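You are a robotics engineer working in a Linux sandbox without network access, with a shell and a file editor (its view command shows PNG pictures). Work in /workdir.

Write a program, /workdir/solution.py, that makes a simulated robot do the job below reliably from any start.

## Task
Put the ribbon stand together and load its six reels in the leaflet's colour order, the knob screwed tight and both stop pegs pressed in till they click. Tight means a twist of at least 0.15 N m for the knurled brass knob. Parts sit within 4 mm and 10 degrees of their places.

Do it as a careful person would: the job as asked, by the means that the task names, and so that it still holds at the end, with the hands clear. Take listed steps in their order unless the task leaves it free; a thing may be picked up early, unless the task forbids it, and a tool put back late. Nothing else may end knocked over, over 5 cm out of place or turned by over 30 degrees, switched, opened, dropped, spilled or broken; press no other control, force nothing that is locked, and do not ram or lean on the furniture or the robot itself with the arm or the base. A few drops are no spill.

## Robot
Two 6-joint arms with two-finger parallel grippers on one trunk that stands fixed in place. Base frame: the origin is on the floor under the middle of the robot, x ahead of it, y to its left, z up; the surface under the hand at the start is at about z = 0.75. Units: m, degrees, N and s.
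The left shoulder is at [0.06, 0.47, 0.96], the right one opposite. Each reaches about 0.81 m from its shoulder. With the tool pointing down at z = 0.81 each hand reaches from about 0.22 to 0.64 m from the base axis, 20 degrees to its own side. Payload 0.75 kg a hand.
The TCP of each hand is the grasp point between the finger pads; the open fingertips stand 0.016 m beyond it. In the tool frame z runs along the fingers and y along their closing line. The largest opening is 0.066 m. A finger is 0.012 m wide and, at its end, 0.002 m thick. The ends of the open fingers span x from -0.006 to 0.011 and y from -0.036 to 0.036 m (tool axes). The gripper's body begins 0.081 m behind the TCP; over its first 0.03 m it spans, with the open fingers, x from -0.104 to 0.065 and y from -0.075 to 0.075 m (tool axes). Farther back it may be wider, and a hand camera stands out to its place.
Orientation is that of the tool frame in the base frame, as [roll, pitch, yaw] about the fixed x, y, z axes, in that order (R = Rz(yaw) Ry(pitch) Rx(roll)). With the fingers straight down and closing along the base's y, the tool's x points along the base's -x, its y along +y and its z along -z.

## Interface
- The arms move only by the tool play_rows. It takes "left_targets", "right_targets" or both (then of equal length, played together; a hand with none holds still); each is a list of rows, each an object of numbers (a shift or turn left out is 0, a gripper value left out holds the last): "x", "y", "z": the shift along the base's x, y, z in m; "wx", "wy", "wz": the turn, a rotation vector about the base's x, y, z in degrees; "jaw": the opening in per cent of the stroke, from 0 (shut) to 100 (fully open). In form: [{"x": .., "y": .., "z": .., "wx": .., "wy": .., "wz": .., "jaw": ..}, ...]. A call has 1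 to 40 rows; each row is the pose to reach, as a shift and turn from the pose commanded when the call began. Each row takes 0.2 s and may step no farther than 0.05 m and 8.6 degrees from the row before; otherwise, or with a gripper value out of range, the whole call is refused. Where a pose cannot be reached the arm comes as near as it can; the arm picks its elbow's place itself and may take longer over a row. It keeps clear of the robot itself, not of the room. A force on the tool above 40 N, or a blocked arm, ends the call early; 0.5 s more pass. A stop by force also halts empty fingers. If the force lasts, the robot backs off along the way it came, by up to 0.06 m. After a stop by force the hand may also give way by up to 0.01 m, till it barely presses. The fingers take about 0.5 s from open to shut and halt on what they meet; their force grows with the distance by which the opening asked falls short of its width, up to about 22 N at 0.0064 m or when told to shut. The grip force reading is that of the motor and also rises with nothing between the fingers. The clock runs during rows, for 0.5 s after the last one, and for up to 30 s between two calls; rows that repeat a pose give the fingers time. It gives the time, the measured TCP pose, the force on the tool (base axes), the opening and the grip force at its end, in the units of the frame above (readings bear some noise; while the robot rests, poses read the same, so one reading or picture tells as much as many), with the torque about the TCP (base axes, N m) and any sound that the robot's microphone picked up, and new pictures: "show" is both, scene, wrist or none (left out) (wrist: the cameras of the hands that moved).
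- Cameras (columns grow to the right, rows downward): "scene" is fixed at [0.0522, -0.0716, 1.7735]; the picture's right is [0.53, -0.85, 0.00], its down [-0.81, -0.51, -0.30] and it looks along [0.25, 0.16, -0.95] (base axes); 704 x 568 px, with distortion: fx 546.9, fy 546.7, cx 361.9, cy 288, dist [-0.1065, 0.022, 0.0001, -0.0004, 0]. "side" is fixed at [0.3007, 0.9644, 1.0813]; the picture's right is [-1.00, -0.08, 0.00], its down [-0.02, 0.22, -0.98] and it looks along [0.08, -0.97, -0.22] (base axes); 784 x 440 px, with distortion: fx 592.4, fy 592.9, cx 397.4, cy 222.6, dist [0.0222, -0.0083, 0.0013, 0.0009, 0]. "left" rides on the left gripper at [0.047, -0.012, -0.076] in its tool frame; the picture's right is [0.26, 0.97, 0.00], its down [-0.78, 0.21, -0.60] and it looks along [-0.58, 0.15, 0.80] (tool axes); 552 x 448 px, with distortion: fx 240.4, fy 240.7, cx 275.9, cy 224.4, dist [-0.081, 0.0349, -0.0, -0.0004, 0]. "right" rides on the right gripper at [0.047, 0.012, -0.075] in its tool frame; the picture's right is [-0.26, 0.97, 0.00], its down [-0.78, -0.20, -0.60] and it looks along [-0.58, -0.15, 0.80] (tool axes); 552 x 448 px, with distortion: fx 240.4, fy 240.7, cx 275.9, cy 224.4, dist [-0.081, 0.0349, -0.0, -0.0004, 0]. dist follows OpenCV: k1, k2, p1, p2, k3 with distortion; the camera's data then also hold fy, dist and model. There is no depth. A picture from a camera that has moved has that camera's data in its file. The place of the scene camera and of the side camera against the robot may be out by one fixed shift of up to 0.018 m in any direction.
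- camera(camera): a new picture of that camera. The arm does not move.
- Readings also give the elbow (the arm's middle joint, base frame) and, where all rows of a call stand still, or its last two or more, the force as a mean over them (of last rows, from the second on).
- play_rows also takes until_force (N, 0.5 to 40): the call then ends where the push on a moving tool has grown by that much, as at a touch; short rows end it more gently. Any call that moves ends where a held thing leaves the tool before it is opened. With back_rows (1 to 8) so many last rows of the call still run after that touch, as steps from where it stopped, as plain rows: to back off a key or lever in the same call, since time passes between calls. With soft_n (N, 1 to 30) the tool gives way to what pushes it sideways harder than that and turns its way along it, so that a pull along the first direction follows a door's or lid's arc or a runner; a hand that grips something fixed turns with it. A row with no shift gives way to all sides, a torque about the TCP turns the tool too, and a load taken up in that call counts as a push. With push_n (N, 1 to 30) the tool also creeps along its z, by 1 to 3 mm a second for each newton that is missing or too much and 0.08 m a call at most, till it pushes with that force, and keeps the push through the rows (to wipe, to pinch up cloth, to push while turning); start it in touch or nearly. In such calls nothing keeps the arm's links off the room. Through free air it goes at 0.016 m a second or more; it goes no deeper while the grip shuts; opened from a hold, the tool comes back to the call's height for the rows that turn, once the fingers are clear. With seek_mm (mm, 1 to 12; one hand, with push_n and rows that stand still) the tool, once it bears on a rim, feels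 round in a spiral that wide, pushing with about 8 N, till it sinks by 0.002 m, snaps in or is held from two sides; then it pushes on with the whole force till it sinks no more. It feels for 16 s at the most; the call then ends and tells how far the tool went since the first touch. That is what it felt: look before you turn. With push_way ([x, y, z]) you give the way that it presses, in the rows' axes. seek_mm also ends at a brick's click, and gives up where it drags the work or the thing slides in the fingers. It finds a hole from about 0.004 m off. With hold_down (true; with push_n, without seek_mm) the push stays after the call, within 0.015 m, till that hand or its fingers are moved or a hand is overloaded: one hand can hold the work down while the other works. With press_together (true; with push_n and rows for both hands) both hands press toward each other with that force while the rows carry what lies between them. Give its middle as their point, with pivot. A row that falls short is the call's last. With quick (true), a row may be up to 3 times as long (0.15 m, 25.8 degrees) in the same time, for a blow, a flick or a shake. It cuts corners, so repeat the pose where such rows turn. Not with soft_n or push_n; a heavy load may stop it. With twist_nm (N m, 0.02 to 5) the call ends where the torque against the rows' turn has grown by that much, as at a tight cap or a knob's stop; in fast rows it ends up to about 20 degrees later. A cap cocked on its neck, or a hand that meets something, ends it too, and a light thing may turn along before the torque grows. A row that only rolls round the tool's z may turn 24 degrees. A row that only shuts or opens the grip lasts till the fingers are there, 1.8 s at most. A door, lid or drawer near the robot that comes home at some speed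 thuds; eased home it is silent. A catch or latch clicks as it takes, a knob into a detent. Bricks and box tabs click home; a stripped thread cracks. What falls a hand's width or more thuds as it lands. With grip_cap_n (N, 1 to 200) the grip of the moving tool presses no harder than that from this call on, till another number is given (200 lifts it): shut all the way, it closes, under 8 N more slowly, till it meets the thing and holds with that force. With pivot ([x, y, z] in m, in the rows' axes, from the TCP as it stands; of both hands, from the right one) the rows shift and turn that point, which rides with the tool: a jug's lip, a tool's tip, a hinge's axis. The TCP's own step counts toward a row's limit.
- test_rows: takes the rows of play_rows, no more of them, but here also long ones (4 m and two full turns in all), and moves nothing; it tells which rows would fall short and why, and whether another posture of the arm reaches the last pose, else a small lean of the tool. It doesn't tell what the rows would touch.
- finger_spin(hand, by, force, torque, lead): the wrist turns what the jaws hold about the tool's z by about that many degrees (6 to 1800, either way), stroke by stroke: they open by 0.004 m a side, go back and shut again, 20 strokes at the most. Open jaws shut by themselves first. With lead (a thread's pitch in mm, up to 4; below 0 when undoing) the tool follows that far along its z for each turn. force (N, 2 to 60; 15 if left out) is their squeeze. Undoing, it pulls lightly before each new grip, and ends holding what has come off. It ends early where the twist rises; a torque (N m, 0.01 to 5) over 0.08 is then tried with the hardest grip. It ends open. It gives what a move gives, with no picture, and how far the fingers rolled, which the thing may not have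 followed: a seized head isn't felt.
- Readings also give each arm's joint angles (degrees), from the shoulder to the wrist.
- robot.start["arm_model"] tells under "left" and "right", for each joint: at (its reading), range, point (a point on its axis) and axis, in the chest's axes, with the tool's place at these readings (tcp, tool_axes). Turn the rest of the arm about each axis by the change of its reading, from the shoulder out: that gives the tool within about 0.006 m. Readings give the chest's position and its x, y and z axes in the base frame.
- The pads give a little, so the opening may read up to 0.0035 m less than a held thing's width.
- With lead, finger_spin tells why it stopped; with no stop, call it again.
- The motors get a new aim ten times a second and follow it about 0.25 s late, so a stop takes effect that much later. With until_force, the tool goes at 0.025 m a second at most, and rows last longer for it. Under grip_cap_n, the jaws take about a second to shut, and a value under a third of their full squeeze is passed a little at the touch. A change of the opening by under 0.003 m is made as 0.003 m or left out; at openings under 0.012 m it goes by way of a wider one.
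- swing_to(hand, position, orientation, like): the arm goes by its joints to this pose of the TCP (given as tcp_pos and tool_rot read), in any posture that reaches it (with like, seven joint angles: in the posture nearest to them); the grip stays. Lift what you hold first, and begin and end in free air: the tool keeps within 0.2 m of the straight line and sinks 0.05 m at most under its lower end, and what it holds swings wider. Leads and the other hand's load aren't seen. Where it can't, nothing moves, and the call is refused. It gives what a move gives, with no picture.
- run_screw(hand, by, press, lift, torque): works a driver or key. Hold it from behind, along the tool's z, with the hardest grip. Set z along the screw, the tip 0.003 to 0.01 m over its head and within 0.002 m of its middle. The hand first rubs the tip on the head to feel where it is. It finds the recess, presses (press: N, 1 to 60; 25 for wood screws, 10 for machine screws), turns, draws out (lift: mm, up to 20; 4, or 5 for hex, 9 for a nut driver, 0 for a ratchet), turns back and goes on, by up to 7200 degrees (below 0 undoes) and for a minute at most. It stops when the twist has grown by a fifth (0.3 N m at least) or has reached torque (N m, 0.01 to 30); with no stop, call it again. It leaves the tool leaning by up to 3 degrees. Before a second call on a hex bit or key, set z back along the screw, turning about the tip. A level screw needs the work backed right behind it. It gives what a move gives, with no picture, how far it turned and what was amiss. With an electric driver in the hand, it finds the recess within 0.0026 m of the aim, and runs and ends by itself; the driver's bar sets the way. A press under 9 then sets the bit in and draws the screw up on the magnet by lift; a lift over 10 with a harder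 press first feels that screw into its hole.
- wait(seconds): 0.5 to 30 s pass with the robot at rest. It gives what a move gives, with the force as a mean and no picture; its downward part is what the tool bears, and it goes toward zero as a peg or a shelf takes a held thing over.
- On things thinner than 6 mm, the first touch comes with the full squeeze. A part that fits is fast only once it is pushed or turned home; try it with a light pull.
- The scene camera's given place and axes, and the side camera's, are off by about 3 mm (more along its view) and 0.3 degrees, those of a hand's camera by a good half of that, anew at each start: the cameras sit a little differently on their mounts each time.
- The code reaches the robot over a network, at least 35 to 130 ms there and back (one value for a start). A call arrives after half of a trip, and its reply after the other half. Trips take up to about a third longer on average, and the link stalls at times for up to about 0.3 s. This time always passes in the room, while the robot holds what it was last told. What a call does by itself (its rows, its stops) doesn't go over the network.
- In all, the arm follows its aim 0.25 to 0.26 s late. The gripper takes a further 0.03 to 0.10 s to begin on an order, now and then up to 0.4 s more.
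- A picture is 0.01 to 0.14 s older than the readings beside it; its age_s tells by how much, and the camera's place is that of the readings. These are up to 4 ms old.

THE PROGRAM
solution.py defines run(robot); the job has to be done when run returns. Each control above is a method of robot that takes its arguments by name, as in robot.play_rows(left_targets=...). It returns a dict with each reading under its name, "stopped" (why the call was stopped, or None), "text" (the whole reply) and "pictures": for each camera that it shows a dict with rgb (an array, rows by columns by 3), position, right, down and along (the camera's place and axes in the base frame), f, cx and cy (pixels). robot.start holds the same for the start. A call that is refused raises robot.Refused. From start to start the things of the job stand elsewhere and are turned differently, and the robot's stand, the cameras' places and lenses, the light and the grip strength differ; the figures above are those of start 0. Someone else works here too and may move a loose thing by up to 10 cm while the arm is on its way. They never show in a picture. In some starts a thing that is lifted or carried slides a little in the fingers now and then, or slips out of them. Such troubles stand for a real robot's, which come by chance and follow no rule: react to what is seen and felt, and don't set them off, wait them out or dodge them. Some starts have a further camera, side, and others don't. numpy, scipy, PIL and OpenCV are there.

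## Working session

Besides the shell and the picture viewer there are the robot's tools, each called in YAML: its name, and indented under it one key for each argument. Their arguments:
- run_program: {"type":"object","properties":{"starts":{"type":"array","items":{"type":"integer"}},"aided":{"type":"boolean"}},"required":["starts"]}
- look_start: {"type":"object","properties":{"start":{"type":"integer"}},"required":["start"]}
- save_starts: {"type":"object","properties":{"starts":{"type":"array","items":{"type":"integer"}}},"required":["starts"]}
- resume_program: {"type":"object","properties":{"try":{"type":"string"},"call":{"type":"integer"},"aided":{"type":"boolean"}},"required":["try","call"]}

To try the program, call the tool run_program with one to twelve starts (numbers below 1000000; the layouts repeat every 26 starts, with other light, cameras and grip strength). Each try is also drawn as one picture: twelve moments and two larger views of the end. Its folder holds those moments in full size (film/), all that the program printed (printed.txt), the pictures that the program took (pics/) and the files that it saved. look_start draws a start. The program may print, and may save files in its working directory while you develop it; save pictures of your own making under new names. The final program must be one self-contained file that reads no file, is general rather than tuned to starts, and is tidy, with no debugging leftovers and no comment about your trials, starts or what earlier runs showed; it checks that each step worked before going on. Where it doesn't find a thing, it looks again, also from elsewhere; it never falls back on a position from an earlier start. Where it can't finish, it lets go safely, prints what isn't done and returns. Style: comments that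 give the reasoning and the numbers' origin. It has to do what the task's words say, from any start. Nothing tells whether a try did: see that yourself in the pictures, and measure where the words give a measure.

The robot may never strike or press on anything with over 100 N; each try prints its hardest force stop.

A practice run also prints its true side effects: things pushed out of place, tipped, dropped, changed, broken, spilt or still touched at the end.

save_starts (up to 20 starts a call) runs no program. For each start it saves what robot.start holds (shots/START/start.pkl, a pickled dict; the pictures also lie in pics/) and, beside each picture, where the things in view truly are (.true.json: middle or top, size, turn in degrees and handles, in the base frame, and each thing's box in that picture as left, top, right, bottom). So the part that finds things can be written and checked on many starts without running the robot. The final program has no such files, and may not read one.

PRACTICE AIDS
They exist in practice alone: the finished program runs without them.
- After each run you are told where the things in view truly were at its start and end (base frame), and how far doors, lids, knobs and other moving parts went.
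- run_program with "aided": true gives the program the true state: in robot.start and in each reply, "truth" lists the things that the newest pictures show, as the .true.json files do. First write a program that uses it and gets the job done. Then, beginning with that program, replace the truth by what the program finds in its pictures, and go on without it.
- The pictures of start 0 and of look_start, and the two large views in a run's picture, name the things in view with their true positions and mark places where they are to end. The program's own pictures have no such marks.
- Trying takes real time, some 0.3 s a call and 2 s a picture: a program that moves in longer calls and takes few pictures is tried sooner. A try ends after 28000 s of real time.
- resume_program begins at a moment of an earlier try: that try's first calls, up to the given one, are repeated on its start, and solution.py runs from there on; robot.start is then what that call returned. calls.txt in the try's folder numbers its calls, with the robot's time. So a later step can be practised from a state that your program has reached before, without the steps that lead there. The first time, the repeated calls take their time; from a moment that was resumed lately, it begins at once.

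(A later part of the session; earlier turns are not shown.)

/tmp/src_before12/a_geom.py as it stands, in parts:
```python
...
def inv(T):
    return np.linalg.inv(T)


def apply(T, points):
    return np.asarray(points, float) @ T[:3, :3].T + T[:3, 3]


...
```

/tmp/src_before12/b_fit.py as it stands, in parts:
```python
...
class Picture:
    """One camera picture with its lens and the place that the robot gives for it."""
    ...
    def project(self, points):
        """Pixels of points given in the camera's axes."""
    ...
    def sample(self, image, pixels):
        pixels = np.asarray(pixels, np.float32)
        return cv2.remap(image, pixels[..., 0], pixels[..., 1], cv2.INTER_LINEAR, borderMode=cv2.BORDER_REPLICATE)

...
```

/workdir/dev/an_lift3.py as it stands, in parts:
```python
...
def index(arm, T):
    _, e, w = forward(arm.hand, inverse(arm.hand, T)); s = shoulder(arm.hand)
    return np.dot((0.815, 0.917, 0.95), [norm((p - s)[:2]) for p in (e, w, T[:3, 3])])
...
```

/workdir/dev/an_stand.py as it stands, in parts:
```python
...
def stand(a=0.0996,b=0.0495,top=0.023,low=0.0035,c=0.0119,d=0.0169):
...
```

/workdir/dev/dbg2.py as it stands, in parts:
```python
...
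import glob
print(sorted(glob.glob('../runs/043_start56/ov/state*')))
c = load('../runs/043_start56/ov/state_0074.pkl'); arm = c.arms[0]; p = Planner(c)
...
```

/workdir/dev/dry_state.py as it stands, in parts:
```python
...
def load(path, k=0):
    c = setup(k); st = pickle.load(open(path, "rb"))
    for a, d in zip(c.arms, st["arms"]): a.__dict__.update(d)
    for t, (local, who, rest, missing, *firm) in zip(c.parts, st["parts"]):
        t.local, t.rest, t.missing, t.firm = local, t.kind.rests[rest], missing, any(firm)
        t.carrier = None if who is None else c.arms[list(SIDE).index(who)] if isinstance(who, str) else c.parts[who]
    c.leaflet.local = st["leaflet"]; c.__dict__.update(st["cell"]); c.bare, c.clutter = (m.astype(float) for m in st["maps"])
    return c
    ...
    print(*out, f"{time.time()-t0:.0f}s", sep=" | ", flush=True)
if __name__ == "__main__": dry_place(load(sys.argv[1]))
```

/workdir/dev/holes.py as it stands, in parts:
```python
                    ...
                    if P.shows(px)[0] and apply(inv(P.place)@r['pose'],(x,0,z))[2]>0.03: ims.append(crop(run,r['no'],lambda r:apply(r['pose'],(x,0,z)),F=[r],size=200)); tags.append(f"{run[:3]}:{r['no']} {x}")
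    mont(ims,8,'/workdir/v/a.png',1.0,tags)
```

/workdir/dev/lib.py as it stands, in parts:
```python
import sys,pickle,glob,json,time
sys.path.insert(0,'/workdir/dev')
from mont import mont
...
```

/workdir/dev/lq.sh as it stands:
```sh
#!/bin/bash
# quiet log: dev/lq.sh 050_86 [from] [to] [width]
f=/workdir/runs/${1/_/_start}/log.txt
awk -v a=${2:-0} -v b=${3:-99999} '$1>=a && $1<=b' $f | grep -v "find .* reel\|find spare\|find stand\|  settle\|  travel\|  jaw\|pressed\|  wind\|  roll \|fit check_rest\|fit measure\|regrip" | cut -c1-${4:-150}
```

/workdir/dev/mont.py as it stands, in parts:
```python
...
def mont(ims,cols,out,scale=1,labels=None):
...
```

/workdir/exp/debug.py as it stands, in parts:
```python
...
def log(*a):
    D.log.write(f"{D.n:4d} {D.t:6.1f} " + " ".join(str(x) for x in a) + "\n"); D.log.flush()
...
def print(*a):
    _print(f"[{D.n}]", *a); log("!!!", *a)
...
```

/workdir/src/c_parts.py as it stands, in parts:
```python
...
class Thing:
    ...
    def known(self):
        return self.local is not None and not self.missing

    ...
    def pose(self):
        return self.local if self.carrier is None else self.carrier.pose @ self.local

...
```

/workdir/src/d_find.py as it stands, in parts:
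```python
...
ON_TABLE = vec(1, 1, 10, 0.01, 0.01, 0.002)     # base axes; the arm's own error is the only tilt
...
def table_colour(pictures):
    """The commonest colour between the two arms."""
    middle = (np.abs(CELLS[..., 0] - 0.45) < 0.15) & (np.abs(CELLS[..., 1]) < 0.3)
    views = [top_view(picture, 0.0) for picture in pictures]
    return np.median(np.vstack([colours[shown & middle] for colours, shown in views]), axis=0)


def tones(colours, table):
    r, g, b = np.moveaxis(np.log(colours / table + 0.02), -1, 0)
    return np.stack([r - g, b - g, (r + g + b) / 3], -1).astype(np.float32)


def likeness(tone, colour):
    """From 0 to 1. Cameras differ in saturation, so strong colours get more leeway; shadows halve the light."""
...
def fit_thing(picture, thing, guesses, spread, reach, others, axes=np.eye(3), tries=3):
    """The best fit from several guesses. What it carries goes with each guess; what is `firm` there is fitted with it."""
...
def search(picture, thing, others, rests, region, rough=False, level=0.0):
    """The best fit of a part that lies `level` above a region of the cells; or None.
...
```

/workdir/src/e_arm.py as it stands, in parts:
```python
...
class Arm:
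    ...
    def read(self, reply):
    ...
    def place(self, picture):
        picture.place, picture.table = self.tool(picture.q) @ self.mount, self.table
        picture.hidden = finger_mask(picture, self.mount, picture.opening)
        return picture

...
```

```bash
cd /workdir; dev/lq.sh 051_86 | head -70
```

```text
   1    0.0     find cross bar False  0 pic 1
   1    0.0     find knob True [304.2 148.5 758.3] 0 pic 1
   1    0.0     find stop peg True [ 445.8 -155.7  756.5] 0 pic 1
   1    0.0     find stop peg True [285.9  52.1 756.5] 0 pic 1
   1    0.0 survey ['cross bar unknown', 'stop peg off 17']
   3  378.2     find cross bar False  0 pic 3
   5  384.8     find cross bar False  0 pic 5
   8  394.8     find cross bar True [191.7 141.9 757.8] 0 pic 8
   8  394.8 PICK cross bar left tilt 36 cost 5.2 at [191.7 141.9 757.8] final False
  10  403.6     fit watch cross bar pic 10 share 0.64 n 83 off [-2.8 -4.7  0.8] [-0.4  0.1 -0.4]
  10  403.6     rest 0 TRUE [ -40.4 -263.7   10. ] y167 t90
  11  405.0 PICK cross bar left tilt 28 cost 5.2 at [187.1 125.8 761.2] final False
  13  409.9     fit watch cross bar pic 13 share 0.85 n 144 off [ 1.6  1.9 -0.1] [-0.8 -0.3 -0.2]
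  13  409.9     rest 1 TRUE [ -40.4 -263.7   10. ] y167 t90
  19  415.1     fit watch cross bar pic 19 share 0.91 n 165 off [-0.2 -0.2  2.3] [-0.5 -0.7 -0.1]
  30  427.7   held cross bar 0.0109 [ 1.2 -0.8 -2.2] [-0.6 -0.9  0.5]
  30  427.7 PUT cross bar [615. 475. 760.] 0
  40  448.4 survey ['stop peg off 17']
  40  448.4 ROLL cross bar 1 left tilt 29 cost 0.5 at [617.7 475.9 760. ] final True
  42  453.3     fit watch cross bar pic 42 share 0.95 n 167 off [0.1 1.5 3.3] [ 0.7 -1.1  1.1]
  42  453.3     rest 1 TRUE [-401.8  158.    10. ] y-88 t90
  48  458.4     fit watch cross bar pic 48 share 0.94 n 151 off [-0.1  0.3  1. ] [ 0.7  1.  -0.6]
  61  479.6 survey ['stop peg off 17']
  61  479.6 PICK cross bar left tilt 12 cost 0.2 at [617.2 477.4 758. ] final True
  63  484.2     fit watch cross bar pic 63 share 0.99 n 186 off [-0.6 -4.9  3.1] [ 0.3 -0.8  4.7]
  63  484.2     rest 0 TRUE [-395.8  156.1    8. ] y-84 t0
  69  489.6     fit watch cross bar pic 69 share 0.99 n 195 off [ 0.4 -0.1  1.1] [-0.2 -0.4 -0.1]
  75  496.7   held cross bar 0.0195 [-0.5  0.2 -0.4] [ 0.2 -0.5  0.1]
  75  496.7 PUT cross bar [590. 450. 758.] 15
```

```bash
cd /workdir; ls runs/045_start57/pics | grep scene | tail -3; ls runs/045_start57/ov | grep state | tail -2; grep END runs/04[2-5]*/log.txt | cut -c1-110 | head -40; cat > dev/t_insp.py <<'EOF'
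import os; os.chdir('/workdir/dev'); import sys,re; sys.path.insert(0,'.')
s=open('dry_state.py').read(); exec(s[:s.index('if __name__')])
def scene(run,c):
    f=sorted(glob.glob(run+'/pics/*_scene.json'),key=lambda f:int(os.path.basename(f).split('_')[0]))[-2]
    d=json.load(open(f)); d['rgb']=cv2.imread(f[:-5]+'.png')[:,:,::-1]; P=Picture(d); P.place=P.place@c.scene_error; P.table=table_colour([P]); return P
def places(c,P):
    fit=fit_thing(P,c.stand,[c.stand.pose],ON_TABLE*(.2,.2,1,1,1,1),0.0,c.known(c.stand)); B=fit.pose@c.bar.local
    eye=apply(inv(B),P.place[:3,3]); out=[]
    for col in c.order:
        r=c.reels[col]; x=r.local[0,3]+np.arange(-0.02,0.0201,0.0005); a=np.arctan2(eye[2],eye[1])+np.radians(np.arange(-40,41,5))[:,None]
        pts=np.stack(np.broadcast_arrays(x,R*np.cos(a),R*np.sin(a)-0.0005),-1)
        t=tones(P.sample(P.soft,P.project(apply(inv(P.place)@B,pts))),P.table)
        like=likeness(t,col).mean(0); sm=np.convolve(like,np.ones(40)/40,'same')
        w=np.clip(like-0.3*like.max(),0,0.3*like.max())*(np.abs(x-x[sm.argmax()])<0.013)
        out.append((w@x/w.sum()*1000, like.max()))
    return np.array(out),fit.share
if __name__=='__main__':
  R=0.0255; E=[]; ims=[]
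  for run in sorted(glob.glob('/workdir/runs/04[235]_start*')):
    m=re.search(r'END \[(.*?)\] ',open(run+'/log.txt').read().replace('np.float64(','').replace(')',''))
    if not m: continue
    true=np.array(eval(m.group(1))); c=load(sorted(glob.glob(run+'/ov/state*'))[-1])
    if not all(r.firm for r in c.reels.values()): continue
    P=scene(run,c); o,sh=places(c,P); E.append(o[:,0]-true); print(run[-12:],f'{sh:.2f}',(o[:,0]-true).round(1),o[:,1].round(2))
    p=P.project(apply(inv(P.place),c.bar.pose[:3,3])[None])[0].astype(int); ims.append(cv2.resize(P.rgb[p[1]-50:p[1]+50,p[0]-80:p[0]+80,::-1].astype(np.uint8),None,fx=2.5,fy=2.5,interpolation=cv2.INTER_CUBIC))
  print(np.mean(E,0),np.std(E,0)); mont(ims[:12],4,'/workdir/v/a.png',1.0,None)
EOF
python3 dev/t_insp.py
```

```text
721_scene.png
777_scene.json
777_scene.png
state_0624.pkl
state_0673.pkl
runs/042_start53/log.txt:  86  184.1 END [np.float64(-201.8), np.float64(-100.1), np.float64(-201.6), np.float
runs/042_start54/log.txt: 766 1188.6 END [np.float64(-80.1), np.float64(-53.1), np.float64(-27.1), np.float64(
runs/042_start60/log.txt: 700 1058.7 END [np.float64(-81.2), np.float64(-54.1), np.float64(-28.1), np.float64(
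runs/042_start65/log.txt: 692 1068.8 END [np.float64(-79.8), np.float64(-53.2), np.float64(-27.7), np.float64(
runs/043_start55/log.txt: 706 1119.6 END [np.float64(-80.4), np.float64(-52.2), np.float64(-27.2), np.float64(
runs/043_start56/log.txt:  81  189.0 END [np.float64(48.8), np.float64(-284.6), np.float64(179.6), np.float64(
runs/043_start58/log.txt: 777 1162.9 END [np.float64(-79.6), np.float64(-52.6), np.float64(-27.9), np.float64(
runs/043_start61/log.txt: 796 1194.7 END [np.float64(-77.0), np.float64(-51.0), np.float64(-25.0), np.float64(
runs/043_start63/log.txt: 728 1101.9 END [np.float64(-80.3), np.float64(-54.2), np.float64(-28.1), np.float64(
runs/043_start64/log.txt: 781 1197.0 END [np.float64(-80.0), np.float64(-53.8), np.float64(-28.5), np.float64(
runs/043_start66/log.txt: 783 1161.9 END [np.float64(-81.2), np.float64(-55.1), np.float64(-28.1), np.float64(
runs/043_start67/log.txt: 740 1139.6 END [np.float64(-80.1), np.float64(-52.6), np.float64(-27.3), np.float64(
runs/043_start68/log.txt: 690 1098.8 END [np.float64(-79.2), np.float64(-53.9), np.float64(-28.4), np.float64(
runs/043_start69/log.txt: 765 1152.8 END [np.float64(-80.8), np.float64(-55.3), np.float64(-27.7), np.float64(
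runs/043_start71/log.txt: 646  953.0 END [np.float64(-80.0), np.float64(-54.0), np.float64(-28.0), np.float64(
runs/043_start79/log.txt:  60  153.0 END [np.float64(-201.8), np.float64(-100.1), np.float64(249.6), np.float6
runs/045_start57/log.txt: 730 1063.2 END [np.float64(-80.0), np.float64(-52.0), np.float64(-27.0), np.float64(
runs/045_start59/log.txt:    self.place_stand([way for way in ways if way.kind in (BAR, KNOB)] + END_WAYS, 4.0
runs/045_start59/log.txt:  30  101.6 END [np.float64(-155.2), np.float64(-147.1), np.float64(289.3), np.float6
runs/045_start62/log.txt:    self.place_stand([way for way in ways if way.kind in (BAR, KNOB)] + END_WAYS, 4.0
runs/045_start62/log.txt:  30  102.5 END [np.float64(-250.4), np.float64(156.7), np.float64(-366.3), np.float6
runs/045_start70/log.txt: 181  435.3 END [np.float64(315.0), np.float64(198.5), np.float64(-209.1), np.float64
runs/045_start72/log.txt: 782 1180.4 END [np.float64(-80.1), np.float64(-54.4), np.float64(-28.8), np.float64(
runs/045_start73/log.txt: 726 1075.4 END [np.float64(-80.0), np.float64(-54.0), np.float64(-28.0), np.float64(
runs/045_start74/log.txt: 702 1061.0 END [np.float64(-80.5), np.float64(-54.6), np.float64(-28.9), np.float64(
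runs/045_start75/log.txt: 768 1192.0 END [np.float64(-79.1), np.float64(-53.8), np.float64(-28.4), np.float64(
runs/045_start76/log.txt:  94  206.3 END [np.float64(130.2), np.float64(444.0), np.float64(-140.9), np.float64
runs/045_start77/log.txt:    self.place_stand([way for way in ways if way.kind in (BAR, KNOB)] + END_WAYS, 4.0
runs/045_start77/log.txt:  39  127.1 END [np.float64(167.4), np.float64(0.1), np.float64(-194.0), np.float64(8
runs/045_start78/log.txt:    self.place_stand([way for way in ways if way.kind in (BAR, KNOB)] + END_WAYS, 4.0
runs/045_start78/log.txt:  30  101.5 END [np.float64(177.0), np.float64(282.6), np.float64(-127.9), np.float64
runs/045_start79/log.txt: 262  600.6 END [np.float64(-32.0), np.float64(49.8), np.float64(-20.6), np.float64(-
/042_start54 0.84 [-0.2 -0.9 -0.9 -0.4  7.7 -0.1] [0.96 0.94 0.98 0.89 0.99 0.98]
/042_start60 0.77 [0.2 0.5 0.7 0.2 4.4 0.7] [0.76 0.85 0.85 0.88 0.95 0.92]
/042_start65 0.79 [-0.1 -0.6 -0.   0.2  4.5  0.1] [0.81 0.85 0.89 0.87 0.97 0.85]
/043_start55 0.83 [-0.9 -0.7 -0.5  0.1 -0.  -0.3] [0.88 0.97 0.93 0.91 0.82 0.66]
/043_start58 0.87 [-2.1 -2.1 -1.9 -1.4  5.7 -0.7] [0.89 0.85 0.88 0.86 0.9  0.79]
/043_start61 0.67 [-1.9 -1.5 -1.3 -0.5  2.5 -0.5] [0.72 0.77 0.81 0.86 0.95 0.87]
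/043_start63 0.88 [ 0.4  0.5 -0.1  0.2  6.8  0.6] [0.84 0.8  0.84 0.79 0.89 0.75]
/043_start64 0.85 [0.8 0.4 0.7 0.9 6.  1.1] [0.89 0.85 0.86 0.76 0.89 0.76]
/043_start66 0.80 [-0.1  0.7  0.2  0.3  5.1  1.1] [0.66 0.81 0.82 0.87 0.91 0.87]
/043_start67 0.86 [ 0.3  0.2  0.3 -0.   7.4  0.5] [0.91 0.89 0.94 0.87 0.98 0.93]
/043_start68 0.91 [0.  0.2 0.5 0.2 6.7 1. ] [0.78 0.86 0.85 0.89 0.88 0.67]
/043_start69 0.69 [-0.7 -0.6  0.  -0.4 -0.3  0.3] [0.89 0.86 0.92 0.85 0.98 0.89]
/043_start71 0.78 [-0.9 -0.6 -0.  -0.1  4.8  0.4] [0.75 0.81 0.86 0.88 0.99 0.95]
/045_start57 0.77 [-0.1 -0.3 -0.1  0.6  6.4  0.6] [0.72 0.91 0.91 0.94 0.93 0.91]
/045_start72 0.78 [-0.9 -0.1 -0.1  0.4  6.6  1.4] [0.85 0.81 0.81 0.72 0.84 0.75]
/045_start73 0.77 [-0.2 -0.2  0.3 -0.   0.2  0.5] [0.77 0.82 0.87 0.87 0.97 0.92]
/045_start74 0.89 [0.9 0.7 0.8 0.9 8.  1.1] [0.86 0.93 0.97 0.89 0.96 0.98]
/045_start75 0.76 [-0.6 -1.  -0.2 -0.9  4.7 -0.4] [0.83 0.88 0.89 0.9  0.96 0.89]
[-0.35 -0.29 -0.09  0.01  4.84  0.4 ] [0.78 0.76 0.69 0.56 2.56 0.6 ]
```

```bash
cd /workdir; ls; wc -l src/*.py; cat dev/build.sh; cat dev/t_insp.py
```

```text
__pycache__
dev
exp
old_src
pics
runs
shots
solution.py
src
start0
v
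   160 src/a_geom.py
   373 src/b_fit.py
   270 src/c_parts.py
   215 src/d_find.py
   414 src/e_arm.py
   314 src/f_cell.py
   217 src/g_plan.py
   195 src/h_hand.py
   430 src/i_job.py
    17 src/z_main.py
  2605 total
#!/bin/bash
cd /workdir
cat src/[a-z]_*.py "$@" > solution.py
python3 -m py_compile solution.py && wc -l solution.py
import os; os.chdir('/workdir/dev'); import sys,re; sys.path.insert(0,'.')
s=open('dry_state.py').read(); exec(s[:s.index('if __name__')])
def scene(run,c):
    f=sorted(glob.glob(run+'/pics/*_scene.json'),key=lambda f:int(os.path.basename(f).split('_')[0]))[-2]
    d=json.load(open(f)); d['rgb']=cv2.imread(f[:-5]+'.png')[:,:,::-1]; P=Picture(d); P.place=P.place@c.scene_error; P.table=table_colour([P]); return P
def places(c,P):
    fit=fit_thing(P,c.stand,[c.stand.pose],ON_TABLE*(.2,.2,1,1,1,1),0.0,c.known(c.stand)); B=fit.pose@c.bar.local
    eye=apply(inv(B),P.place[:3,3]); out=[]
    for col in c.order:
        r=c.reels[col]; x=r.local[0,3]+np.arange(-0.02,0.0201,0.0005); a=np.arctan2(eye[2],eye[1])+np.radians(np.arange(-40,41,5))[:,None]
        pts=np.stack(np.broadcast_arrays(x,R*np.cos(a),R*np.sin(a)-0.0005),-1)
        t=tones(P.sample(P.soft,P.project(apply(inv(P.place)@B,pts))),P.table)
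        like=likeness(t,col).mean(0); sm=np.convolve(like,np.ones(40)/40,'same')
        w=np.clip(like-0.3*like.max(),0,0.3*like.max())*(np.abs(x-x[sm.argmax()])<0.013)
        out.append((w@x/w.sum()*1000, like.max()))
    return np.array(out),fit.share
if __name__=='__main__':
  R=0.0255; E=[]; ims=[]
  for run in sorted(glob.glob('/workdir/runs/04[235]_start*')):
    m=re.search(r'END \[(.*?)\] ',open(run+'/log.txt').read().replace('np.float64(','').replace(')',''))
    if not m: continue
    true=np.array(eval(m.group(1))); c=load(sorted(glob.glob(run+'/ov/state*'))[-1])
    if not all(r.firm for r in c.reels.values()): continue
    P=scene(run,c); o,sh=places(c,P); E.append(o[:,0]-true); print(run[-12:],f'{sh:.2f}',(o[:,0]-true).round(1),o[:,1].round(2))
    p=P.project(apply(inv(P.place),c.bar.pose[:3,3])[None])[0].astype(int); ims.append(cv2.resize(P.rgb[p[1]-50:p[1]+50,p[0]-80:p[0]+80,::-1].astype(np.uint8),None,fx=2.5,fy=2.5,interpolation=cv2.INTER_CUBIC))
  print(np.mean(E,0),np.std(E,0)); mont(ims[:12],4,'/workdir/v/a.png',1.0,None)
```

```bash
cd /workdir; cat src/i_job.py src/z_main.py
```

```text
# ---------------------------------------------------------------------------
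# The job, in the leaflet's steps. Each step may be begun again after trouble.
# ---------------------------------------------------------------------------
Step = namedtuple("Step", "name way work")
PUSHING_TIP = vec(0.0094, 0, 0.016)     # the fingertips' edge that leads when the tilted hand pushes a reel
PRESSING_TIP = vec(-0.0004, 0, 0.016)   # and their other edge, which is then the lowest
REEL_SAG = BORE_RADIUS - ROD_RADIUS     # a reel hangs on the bar
KNOB_HOLD = KNOB.rests[0].holds[0].part
# The knob's middle when 4 mm of the stud are inside it and its thread begins, and when it bears on the hub.
KNOB_PERCHED, KNOB_SEATED = STUD_TOP - 0.004 + KNOB_HEIGHT / 2, SEAT + HUB_HEIGHT + KNOB_HEIGHT / 2
KNOB_PITCH = 0.001
# A hole takes up a miss of about 1.5 mm, so a pin that misses is tried again that far to each side.
HOPS = [0.0015 * vec(x, y, 0) for x, y in ((0, 0), (1, 0), (-1, 0), (0, 1), (0, -1), (2, 0), (-2, 0),
                                          (1, 1), (-1, -1), (1, -1), (-1, 1))]
TIGHT = 0.23        # N m: the 0.15 that the task asks, 0.06 for the wrist's own friction, and some to spare


class Job(Handler):
    def steps(self):
        order = self.cell.order
        steps = [Step("cross bar", BAR_WAY, self.fit_bar), Step("knob", KNOB_WAY, self.fit_knob)]
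        for (k, place), end in product(enumerate(REEL_PLACES), (-1, 1)):
            reel = self.cell.reels[order[3 + k] if end > 0 else order[2 - k]]
            steps.append(Step(reel.name, reel_way(end, place), partial(self.load_reel, reel, end, place)))
        return steps + [Step(f"{name} stop peg", peg_way(end), partial(self.fit_peg, end))
                        for name, end in (("first", -1), ("second", 1))]

    def sight(self, arm, reach, pivot):
        """Measure the held part and the stand in one picture, so that the arm's own error drops out."""
        cell, picture = self.cell, arm.look()
        if cell.held(arm) and not cell.measure_hold(arm, picture):
            cell.held(arm).askew = True
            raise Trouble(f"the {cell.held(arm).name} can't be made out in the fingers")
        cell.watch(picture, cell.stand, reach, pivot)
        return picture

    def sight_end(self, arm, reach, end):
        """Like sight, and then go by the bar's end itself, which is nearer and what matters."""
        cell, bar, point = self.cell, self.cell.bar, vec(end * PEG_HOLE, 0, 0)
        picture = self.sight(arm, reach, point + BAR_AXIS * UP)
        fit = fit_part(picture, bar.shape, bar.pose, vec(0.1, 0.1, 0.3, 0.0015, 0.0015, 0.001),
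                       bodies=[(thing.shape, thing.pose) for thing in cell.known(bar)], axes=bar.pose[:3, :3])
        if fit.share > bar.kind.share:
            cell.stand.put(shifted(cell.stand.pose, apply(fit.pose, point) - apply(bar.pose, point)))
        return picture

    def seen_on_stand(self, picture, part, guesses, spread):
        """Where the picture shows a part that sits on the stand, in the stand's axes."""
        stand = self.cell.stand
        fit = fit_thing(picture, part, guesses, spread, 0.0, self.cell.known(part), stand.pose[:3, :3])
        if fit.share < part.kind.share:
            raise Trouble(f"the {part.name} can't be made out on the stand")
        return inv(stand.pose) @ fit.pose

    def best_hand(self, way):
        """The arm and the turn for going back to a part that is on the stand already."""
        options = [(*self.planner.best_turn(arm, way, way.kind.rests[0].holds[0].part), arm) for arm in self.cell.arms]
        _, end, arm = min(options, key=lambda option: option[0])
        return arm, end[:3, :3]

    def feel_in(self, arm, mouth, tip, beside):
        """Lower the held part's point `tip` 3 mm past the pose `mouth`, where a pin meets its hole.

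        The part's distance from the camera is uncertain by 4 mm; a touch `beside` the mouth settles it.
        Gives a function that tells the tip's height over the mouth.
        """
        part = self.cell.held(arm)

        def tool(shift):
            return mouth @ pose(None, shift - tip) @ inv(part.local)

        def height():
            return (apply(part.pose, tip) - mouth[:3, 3])[2]

        # A picture can't tell well how a touch has tilted the part, so it gets one round for each grip.
        part.askew = True
        if not arm.feel(shifted(tool(0.007 * UP), beside), apply(part.local, tip), 0.012):
            raise Trouble(f"the {part.name} does not meet the stand")
        sight_line = apply(part.pose, tip) - (arm.pose @ arm.mount)[:3, 3]
        part.put(shifted(part.pose, -height() / sight_line[2] * sight_line), arm)
        for shift in HOPS:
            arm.glide(shifted(arm.pose, (0.004 - height()) * UP), 0.003)
            arm.feel(tool(shift + 0.002 * UP), apply(part.local, tip), 0.006)
            # A hole may be snug: 6 N take a peg's pin only 2 to 5 mm in, but beside the hole they take it nowhere.
            for force in (6, 6, 9, 9):
                if height() < -0.003 or arm.press(apply(part.local, tip), force)[2] > -0.0005 and height() > -0.0015:
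                    break
            if height() < -0.003:
                return height
        raise Trouble(f"the {part.name} does not go on")

    # -- Bar and knob -------------------------------------------------------
    def onto_stud(self, arm, turn, thickness):
        """Look at the stud from either side of the held part, and feel the part's hole onto it."""
        cell, stand, part = self.cell, self.cell.stand, self.cell.held(arm)
        top, underside = STUD_TOP * UP, -thickness / 2 * UP

        def tool(aside, up):
            return stand.pose @ pose(turn, top) @ pose(None, (0, aside, up) - underside) @ inv(part.local)

        cell.move(arm, tool(0, 0.03))
        arm.way_out = arm.pose
        self.sight(arm, 0.02, top)
        peeks = []
        for aside in (PEEK, -PEEK):
            arm.glide(tool(aside, 0.012))
            self.sight(arm, 0.004, top)
            peeks.append(stand.pose)
        stand.put(between(*peeks, 0.5))
        arm.way_out = tool(0, 0.03)
        mouth = stand.pose @ pose(turn, top)
        return self.feel_in(arm, mouth, underside, -0.007 * mouth[:3, 1])

    def fit_bar(self):
        cell, bar = self.cell, self.cell.bar
        if bar.carrier is cell.stand:
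            return
        arm, turn = self.fetch(bar, BAR_WAY)
        height = self.onto_stud(arm, turn, HUB_HEIGHT)
        # Let go any higher, the bar cocks on the stud; so it is pressed onto its seat. If it lands on a cheek,
        # it is lifted a little and tried farther to one side, or turned.
        middle, across, seat = bar.local[:3, 3], cell.stand.pose[:3, 1], SEAT - STUD_TOP
        arm.glide(shifted(arm.pose, (seat - height()) * UP), 0.003)
        for aside, wiggle in ((0, 0), (-0.002, 0), (0.003, 0), (-0.001, 2.5), (0, -5)):
            if aside or wiggle:
                arm.glide(turned(shifted(arm.pose, 0.003 * UP + aside * across), rot_z(wiggle), middle), 0.003)
            for force in (6, 6, 9, 12):
                if arm.press(middle, force)[2] > -0.0005 and height() < seat + 0.002:
                    break
            if height() < seat + 0.002:
                break
        arm.relax()
        self.sight(arm, 0.004, STUD_TOP * UP)
        # From above, heights read up to 4 mm too large; on top of the cheeks the bar would be 6 mm higher still.
        x, y, z = (inv(cell.stand.pose) @ bar.pose)[:3, 3]
        if math.hypot(x, y) > 0.003 or z > BAR_AXIS + 0.0055:
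            raise Trouble("the cross bar does not reach its seat")
        bar.put(cell.stand.pose @ pose(None, BAR_AXIS * UP), cell.stand)
        self.let_go(arm, BAR.opening, arm.way_out)

    def fit_knob(self):
        cell, stand, knob = self.cell, self.cell.stand, self.cell.knob
        if knob.carrier is stand:
            arm, turn = self.best_hand(KNOB_WAY)
            cell.move(arm, stand.pose @ pose(turn, (STUD_TOP + 0.04) * UP) @ inv(KNOB_HOLD), KNOB.opening)
            arm.way_out = arm.pose
            self.sight(arm, 0.02, STUD_TOP * UP)
        else:
            arm, turn = self.fetch(knob, KNOB_WAY)
            self.onto_stud(arm, turn, KNOB_HEIGHT)
            arm.relax()
            knob.put(stand.pose @ pose(None, KNOB_PERCHED * UP), stand)
            self.wind(arm)
        if not knob.firm:
            self.screw_knob(arm)
        self.let_go(arm, KNOB.opening, arm.way_out)
        # The bar had 2.5 degrees of play between the cheeks; now it is fast.
        picture = self.sight(arm, 0.01, STUD_TOP * UP)
        bar = self.seen_on_stand(picture, cell.bar, [cell.bar.pose], vec(0.2, 0.2, 2.0, 0.002, 0.002, 0.002))
        cell.bar.put(stand.pose @ pose(rot_z(bearing(bar[:3, 0])), BAR_AXIS * UP), stand)
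        cell.bar.firm = True

    def screw_knob(self, arm):
        """A fingertip that catches on the hub could feign the stop, so two more grips must find the knob tight."""
        knob, stops = self.cell.knob, 0
        for _ in range(18):
            self.regrip(arm)
            stops = stops + 1 if (self.tighten if stops else self.wind)(arm) else 0
            if stops == 3:
                knob.local, knob.firm = pose(None, KNOB_SEATED * UP), True
                return
        raise Trouble("the knob does not come tight")

    def regrip(self, arm):
        """Open, roll the wrist back to the start of its range, and shut again with the knob in the middle of the pads."""
        knob = self.cell.knob
        arm.set_jaw(KNOB.opening)
        arm.roll(165 * SIDE[arm.hand] - arm.aim[5], 20)
        for _ in range(2):
            self.sight(arm, 0.01, STUD_TOP * UP)
            R = frame(-UP, arm.pose[:3, 0])
            T = pose(R, knob.pose[:3, 3] - R @ KNOB_HOLD[:3, 3])
            far = gap(arm.pose, T)[0] > 0.006
            arm.settle(T, within=0.001, tries=3)
            if not far:
                break
        arm.way_out = shifted(arm.pose, 0.04 * UP)
        arm.set_jaw(0.0)
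        self.cell.check_grip(arm, knob)

    def wind(self, arm):
        """Turn the knob clockwise through the wrist's whole range; tells whether it has met the hub.

        The hand goes round the knob's axis, which lies 4 mm off its own, and bears down a little, or the stand would walk.
        """
        knob, T, before, stopped = self.cell.knob, arm.pose, arm.q[5], False
        middle = (inv(T) @ knob.pose)[:3, 3] * (1, 0, 1)
        postures = [arm.posture(T @ turned(pose(None, KNOB_PITCH * turn / 360 * UP), rot_z(turn), middle))
                    for turn in np.arange(7.0, 163.0 + SIDE[arm.hand] * before, 7.0)]
        postures = [q for q in postures if q is not None]
        while postures and not stopped:
            stopped = arm.play(arm.aims(postures[:23]), twist_nm=0.1, push_n=5)["stopped"]
            postures = postures[23:]
            self.cell.check_grip(arm, knob)
        arm.relax()
        knob.local = pose(None, max(KNOB_SEATED, knob.local[2, 3] - KNOB_PITCH * abs(arm.q[5] - before) / 360) * UP)
        return bool(stopped)

    def tighten(self, arm):
        """Turn on by 4 degrees at a time; tells whether the knob stands the twist that is asked.

        A stop on twist would turn the wrist back a little, and the knob with it. 8 N straight down
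        keep the stand from turning, and the pads slip before anything can be harmed.
        """
        middle, firm = (inv(arm.pose) @ self.cell.knob.pose)[:3, 3] * (1, 0, 1), 0
        for _ in range(10):
            arm.press(middle, 8, arm.posture(arm.pose @ turned(np.eye(4), rot_z(4), middle)))
            firm += arm.torque[2] > TIGHT
            if firm == 2:
                break
        arm.relax()
        self.cell.check_grip(arm, self.cell.knob)
        return firm > 0

    # -- Reels --------------------------------------------------------------
    def load_reel(self, reel, end, place):
        bar, way = self.cell.bar, reel_way(end, place)
        if reel.carrier is bar:
            held = REEL.rests[0].holds[0].part
            arm, turn = self.best_hand(way)
        else:
            arm, turn = self.fetch(reel, way)
            self.thread_reel(arm, turn, end)
            held = reel.local
            reel.put(bar.pose @ pose(turn, (0, 0, -REEL_SAG) + (inv(bar.pose) @ reel.pose)[:3, 3] * (1, 0, 0)), bar)
            arm.set_jaw(REEL.opening)
        self.push_reel(arm, reel, turn @ held[:3, :3].T, end, place)
        reel.firm = True

    def thread_reel(self, arm, turn, end):
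        """The bar's chamfer takes up 2.8 mm. The reel goes on till its outer face is 11 mm past the bar's end."""
        cell, reel, tip = self.cell, self.cell.held(arm), vec(end * BAR_END, 0, BAR_AXIS)

        def tool(x, aside=np.zeros(3)):
            # In these pictures a reel seems 0.7 mm higher than it is.
            return cell.bar.pose @ pose(turn, (end * x, 0, 0.0007) + turn @ aside) @ inv(reel.local)

        cell.move(arm, tool(0.16))
        arm.way_out = arm.pose
        self.sight(arm, 0.02, tip)
        # A hard shove would rock the stand and shift the reels on it, so the hand feels for the bar's end.
        for shift in HOPS[:7]:
            arm.glide(tool(0.134))
            self.sight(arm, 0.004, tip)
            if not arm.feel(tool(0.130, shift), reel.local[:3, 3], 0.010, -end * cell.bar.pose[:3, 0]):
                break
        else:
            raise Trouble(f"the {reel.name} does not find the bar's end")
        arm.glide(tool(0.090), 0.003)
        self.sight(arm, 0.004, tip)
        if norm((inv(cell.bar.pose) @ reel.pose)[:3, 3] - (end * 0.090, 0, 0)) > 0.005:
            raise Trouble(f"the {reel.name} does not go onto the bar")
        arm.relax()

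    def push_reel(self, arm, reel, turn, end, place):
        """With the fingertips astride the bar, push the reel to its place; it can't be drawn back, so in stages."""
        cell, bar = self.cell, self.cell.bar
        along = end * bar.pose[:3, 0]

        def tool(x):
            """The hand that touches a reel whose middle is at x."""
            return bar.pose @ pose(turn, (end * (x + REEL_WIDTH / 2), 0, 0) - turn @ PUSHING_TIP)

        def put(x):
            reel.local = pose(reel.local[:3, :3], (end * x, 0, -REEL_SAG))

        def measure():
            picture = self.sight(arm, 0.006, vec(end * place, 0, BAR_AXIS))
            guesses = [shifted(reel.pose, shift * along) for shift in (0.0, -0.004, 0.004, 0.008)]
            x = end * self.seen_on_stand(picture, reel, guesses, vec(2, 2, 2, 0.005, 0.0015, 0.0015))[0, 3]
            put(x)
            return x

        if arm.way_out is None:
            cell.move(arm, tool(0.125), 0.024)
            self.sight(arm, 0.02, vec(end * BAR_END, 0, BAR_AXIS))
        arm.way_out = tool(0.125)
        arm.glide(tool(end * reel.local[0, 3] + 0.015))
        arm.set_jaw(0.024)
        x = measure()
        if x > place + 0.002:
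            goal = min(x - 0.001, place + 0.006)
            arm.glide(tool(goal), 0.004)
            put(goal)
            x = measure()
        # Once the fingertips touch the reel, it goes as far as they do.
        for _ in range(4):
            if x > place + 0.0015:
                arm.glide(shifted(arm.pose, (place + 0.0005 - x) * along), 0.002)
                put(place + 0.0005)
                x = measure()
        arm.withdraw()
        if x > place + 0.003:
            raise Trouble(f"the {reel.name} stops {1000 * (x - place):.0f} mm short of its place")

    # -- Pegs ---------------------------------------------------------------
    def fit_peg(self, end):
        cell, way = self.cell, peg_way(end)
        peg = next((peg for peg in cell.pegs if peg.carrier is cell.bar and end * peg.local[0, 3] > 0), None)
        if peg is None:
            peg = min((peg for peg in cell.pegs if peg.carrier is not cell.bar),
                      key=lambda peg: -np.inf if peg.carrier else self.planner.fetch(peg, way)[0] if peg.known else np.inf)
            self.start_peg(*self.fetch(peg, way), end)
        if not peg.firm:
            self.press_peg(peg, end)
        peg.put(cell.bar.pose @ pose(peg.local[:3, :3], (end * PEG_HOLE, 0, ROD_RADIUS + PEG_HEAD / 2)), cell.bar)

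    def start_peg(self, arm, turn, end):
        """Feel the pin into its hole, and press it as hard as the pads bear."""
        cell, bar, peg = self.cell, self.cell.bar, self.cell.held(arm)
        hole = vec(end * PEG_HOLE, 0, ROD_RADIUS)

        def tool(out, up):
            return bar.pose @ pose(turn, hole + (end * out, 0, up) - PEG_TIP) @ inv(peg.local)

        cell.move(arm, tool(0.02, 0.015))
        arm.way_out = arm.pose
        self.sight_end(arm, 0.02, end)
        arm.settle(tool(0, 0.008), apply(peg.local, PEG_TIP), tries=2)
        arm.way_out = tool(0, 0.015)
        self.sight_end(arm, 0.004, end)
        height = self.feel_in(arm, bar.pose @ pose(turn, hole), PEG_TIP, 0.0045 * end * bar.pose[:3, 0])
        peg.firm = self.press_home(arm, apply(peg.local, PEG_TIP), PEG_PIN + height(), 22)
        if not peg.firm:
            # The hand also sinks when the pin slides off the bar, or the peg slides up between the pads.
            cell.check_grip(arm)
            picture = arm.look()
            fit = fit_thing(picture.showing(picture.rgb), peg, [shifted(peg.pose, slide * UP) for slide in (0.0, 0.003, 0.006)],
                            vec(0.1, 0.1, 0.1, 0.001, 0.001, 0.003), 0.0, cell.known(peg))
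            peg.put(fit.pose, arm)
            if height() > -0.004 or norm((apply(inv(bar.pose) @ peg.pose, PEG_TIP) - hole)[:2]) > 0.004:
                raise Trouble("the stop peg has missed its hole")
        way_out = tool(0.03, 0.01)
        peg.put(bar.pose @ pose(turn, hole + max(height(), -PEG_PIN) * UP - PEG_TIP), bar)
        self.let_go(arm, PEG.opening, way_out)

    def press_home(self, arm, tip, depth, most):
        """Press ever harder till it clicks, and tell whether it did. Going deeper than `depth` or sideways is a slip."""
        clicks, gone, force = self.cell.clicks, np.zeros(3), 8
        while self.cell.clicks == clicks and force <= most and norm(gone[:2]) < 0.0035 and -gone[2] < depth + 0.003:
            step = arm.press(tip, force)
            gone += step
            force += 3 * (step[2] > -0.0007)
        arm.relax()
        return self.cell.clicks > clicks

    def press_peg(self, peg, end):
        """Press on the head with the shut fingertips, which can push harder than the pads hold."""
        cell, bar = self.cell, self.cell.bar
        arm, turn = self.best_hand(peg_way(end))
        turn = turn @ PEG.rests[0].holds[1].part[:3, :3].T

        def tool(up):
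            return bar.pose @ pose(turn, (end * PEG_HOLE, 0, ROD_RADIUS + PEG_HEAD + up) - turn @ PRESSING_TIP)

        cell.move(arm, tool(0.03), 0.0)
        arm.way_out = arm.pose
        self.sight_end(arm, 0.02, end)
        if not arm.feel(tool(PEG_PIN), PRESSING_TIP, PEG_PIN + 0.004):
            peg.lose()
            raise Trouble("the stop peg is not in its hole")
        # From 30 N on the stand might tip.
        peg.firm = self.press_home(arm, PRESSING_TIP, arm.pose[2, 3] - tool(-0.002)[2, 3], 26)
        arm.withdraw()
        if not peg.firm:
            raise Trouble("the stop peg does not click")

    # -- Going through the steps --------------------------------------------
    def recover(self):
        """Take the hands back into free air; fingers that shouldn't hold anything open first."""
        for arm in self.cell.arms:
            if self.cell.held(arm):
                with suppress(Trouble):
                    self.cell.check_grip(arm)
            with suppress(Trouble):
                if arm.way_out is not None:
                    arm.relax()
                    if not self.cell.held(arm):
                        arm.set_jaw(arm.width + 0.012)
                    arm.withdraw()

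    def attempt(self, name, work, tries=7):
        for _ in range(tries):
            try:
                return work()
            except Trouble as trouble:
                print(f"{name}: {trouble}")
                self.recover()
        raise Trouble(f"gave up at: {name}")

    def prepare(self, steps):
        """Look at the table afresh and see that the stand stands well for the steps that are left."""
        cell = self.cell
        cell.survey()
        cell.require(cell.stand)
        ways, bare = [step.way for step in steps], cell.bar.carrier is not cell.stand
        awkward = self.planner.work_costs(cell.stand.pose[None], ways if bare else ways[:1])[0] > (4.0 if bare else 20.0)
        for arm in cell.arms:
            part = cell.held(arm)
            if part and (awkward or part.kind is not steps[0].way.kind or part.kind is REEL and part.name != steps[0].name):
                self.set_down(arm)
                cell.survey()
        if awkward:
            self.place_stand([way for way in ways if way.kind in (BAR, KNOB)] + END_WAYS, 4.0)
        if bare and not any(map(cell.held, cell.arms)):
            self.clear_round_stand()

    def do(self, steps):
        self.prepare(steps)
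        steps[0].work()

    def finish(self):
        """Lay down whatever a hand still holds, and take the hands clear."""
        for arm in self.cell.arms:
            if self.cell.held(arm):
                self.attempt("letting go", partial(self.set_down, arm), 3)
        for arm in self.cell.arms:
            self.attempt("parking", partial(self.cell.park, arm), 3)


def run(robot):
    job, steps = Job(Cell(robot)), None
    try:
        job.attempt("finding the arms' errors", job.cell.calibrate, 3)
        job.attempt("reading the leaflet", job.cell.require, 2)
        steps = job.steps()
        while steps:
            job.attempt(steps[0].name, partial(job.do, steps))
            steps.pop(0)
    except Trouble as trouble:
        print(trouble)
    with suppress(Trouble):
        job.finish()
    if steps == []:
        print("Done: the stand is together, loaded and pegged.")
    else:
        print("Not done:", ", ".join(step.name for step in steps) if steps else "all of the job")
```

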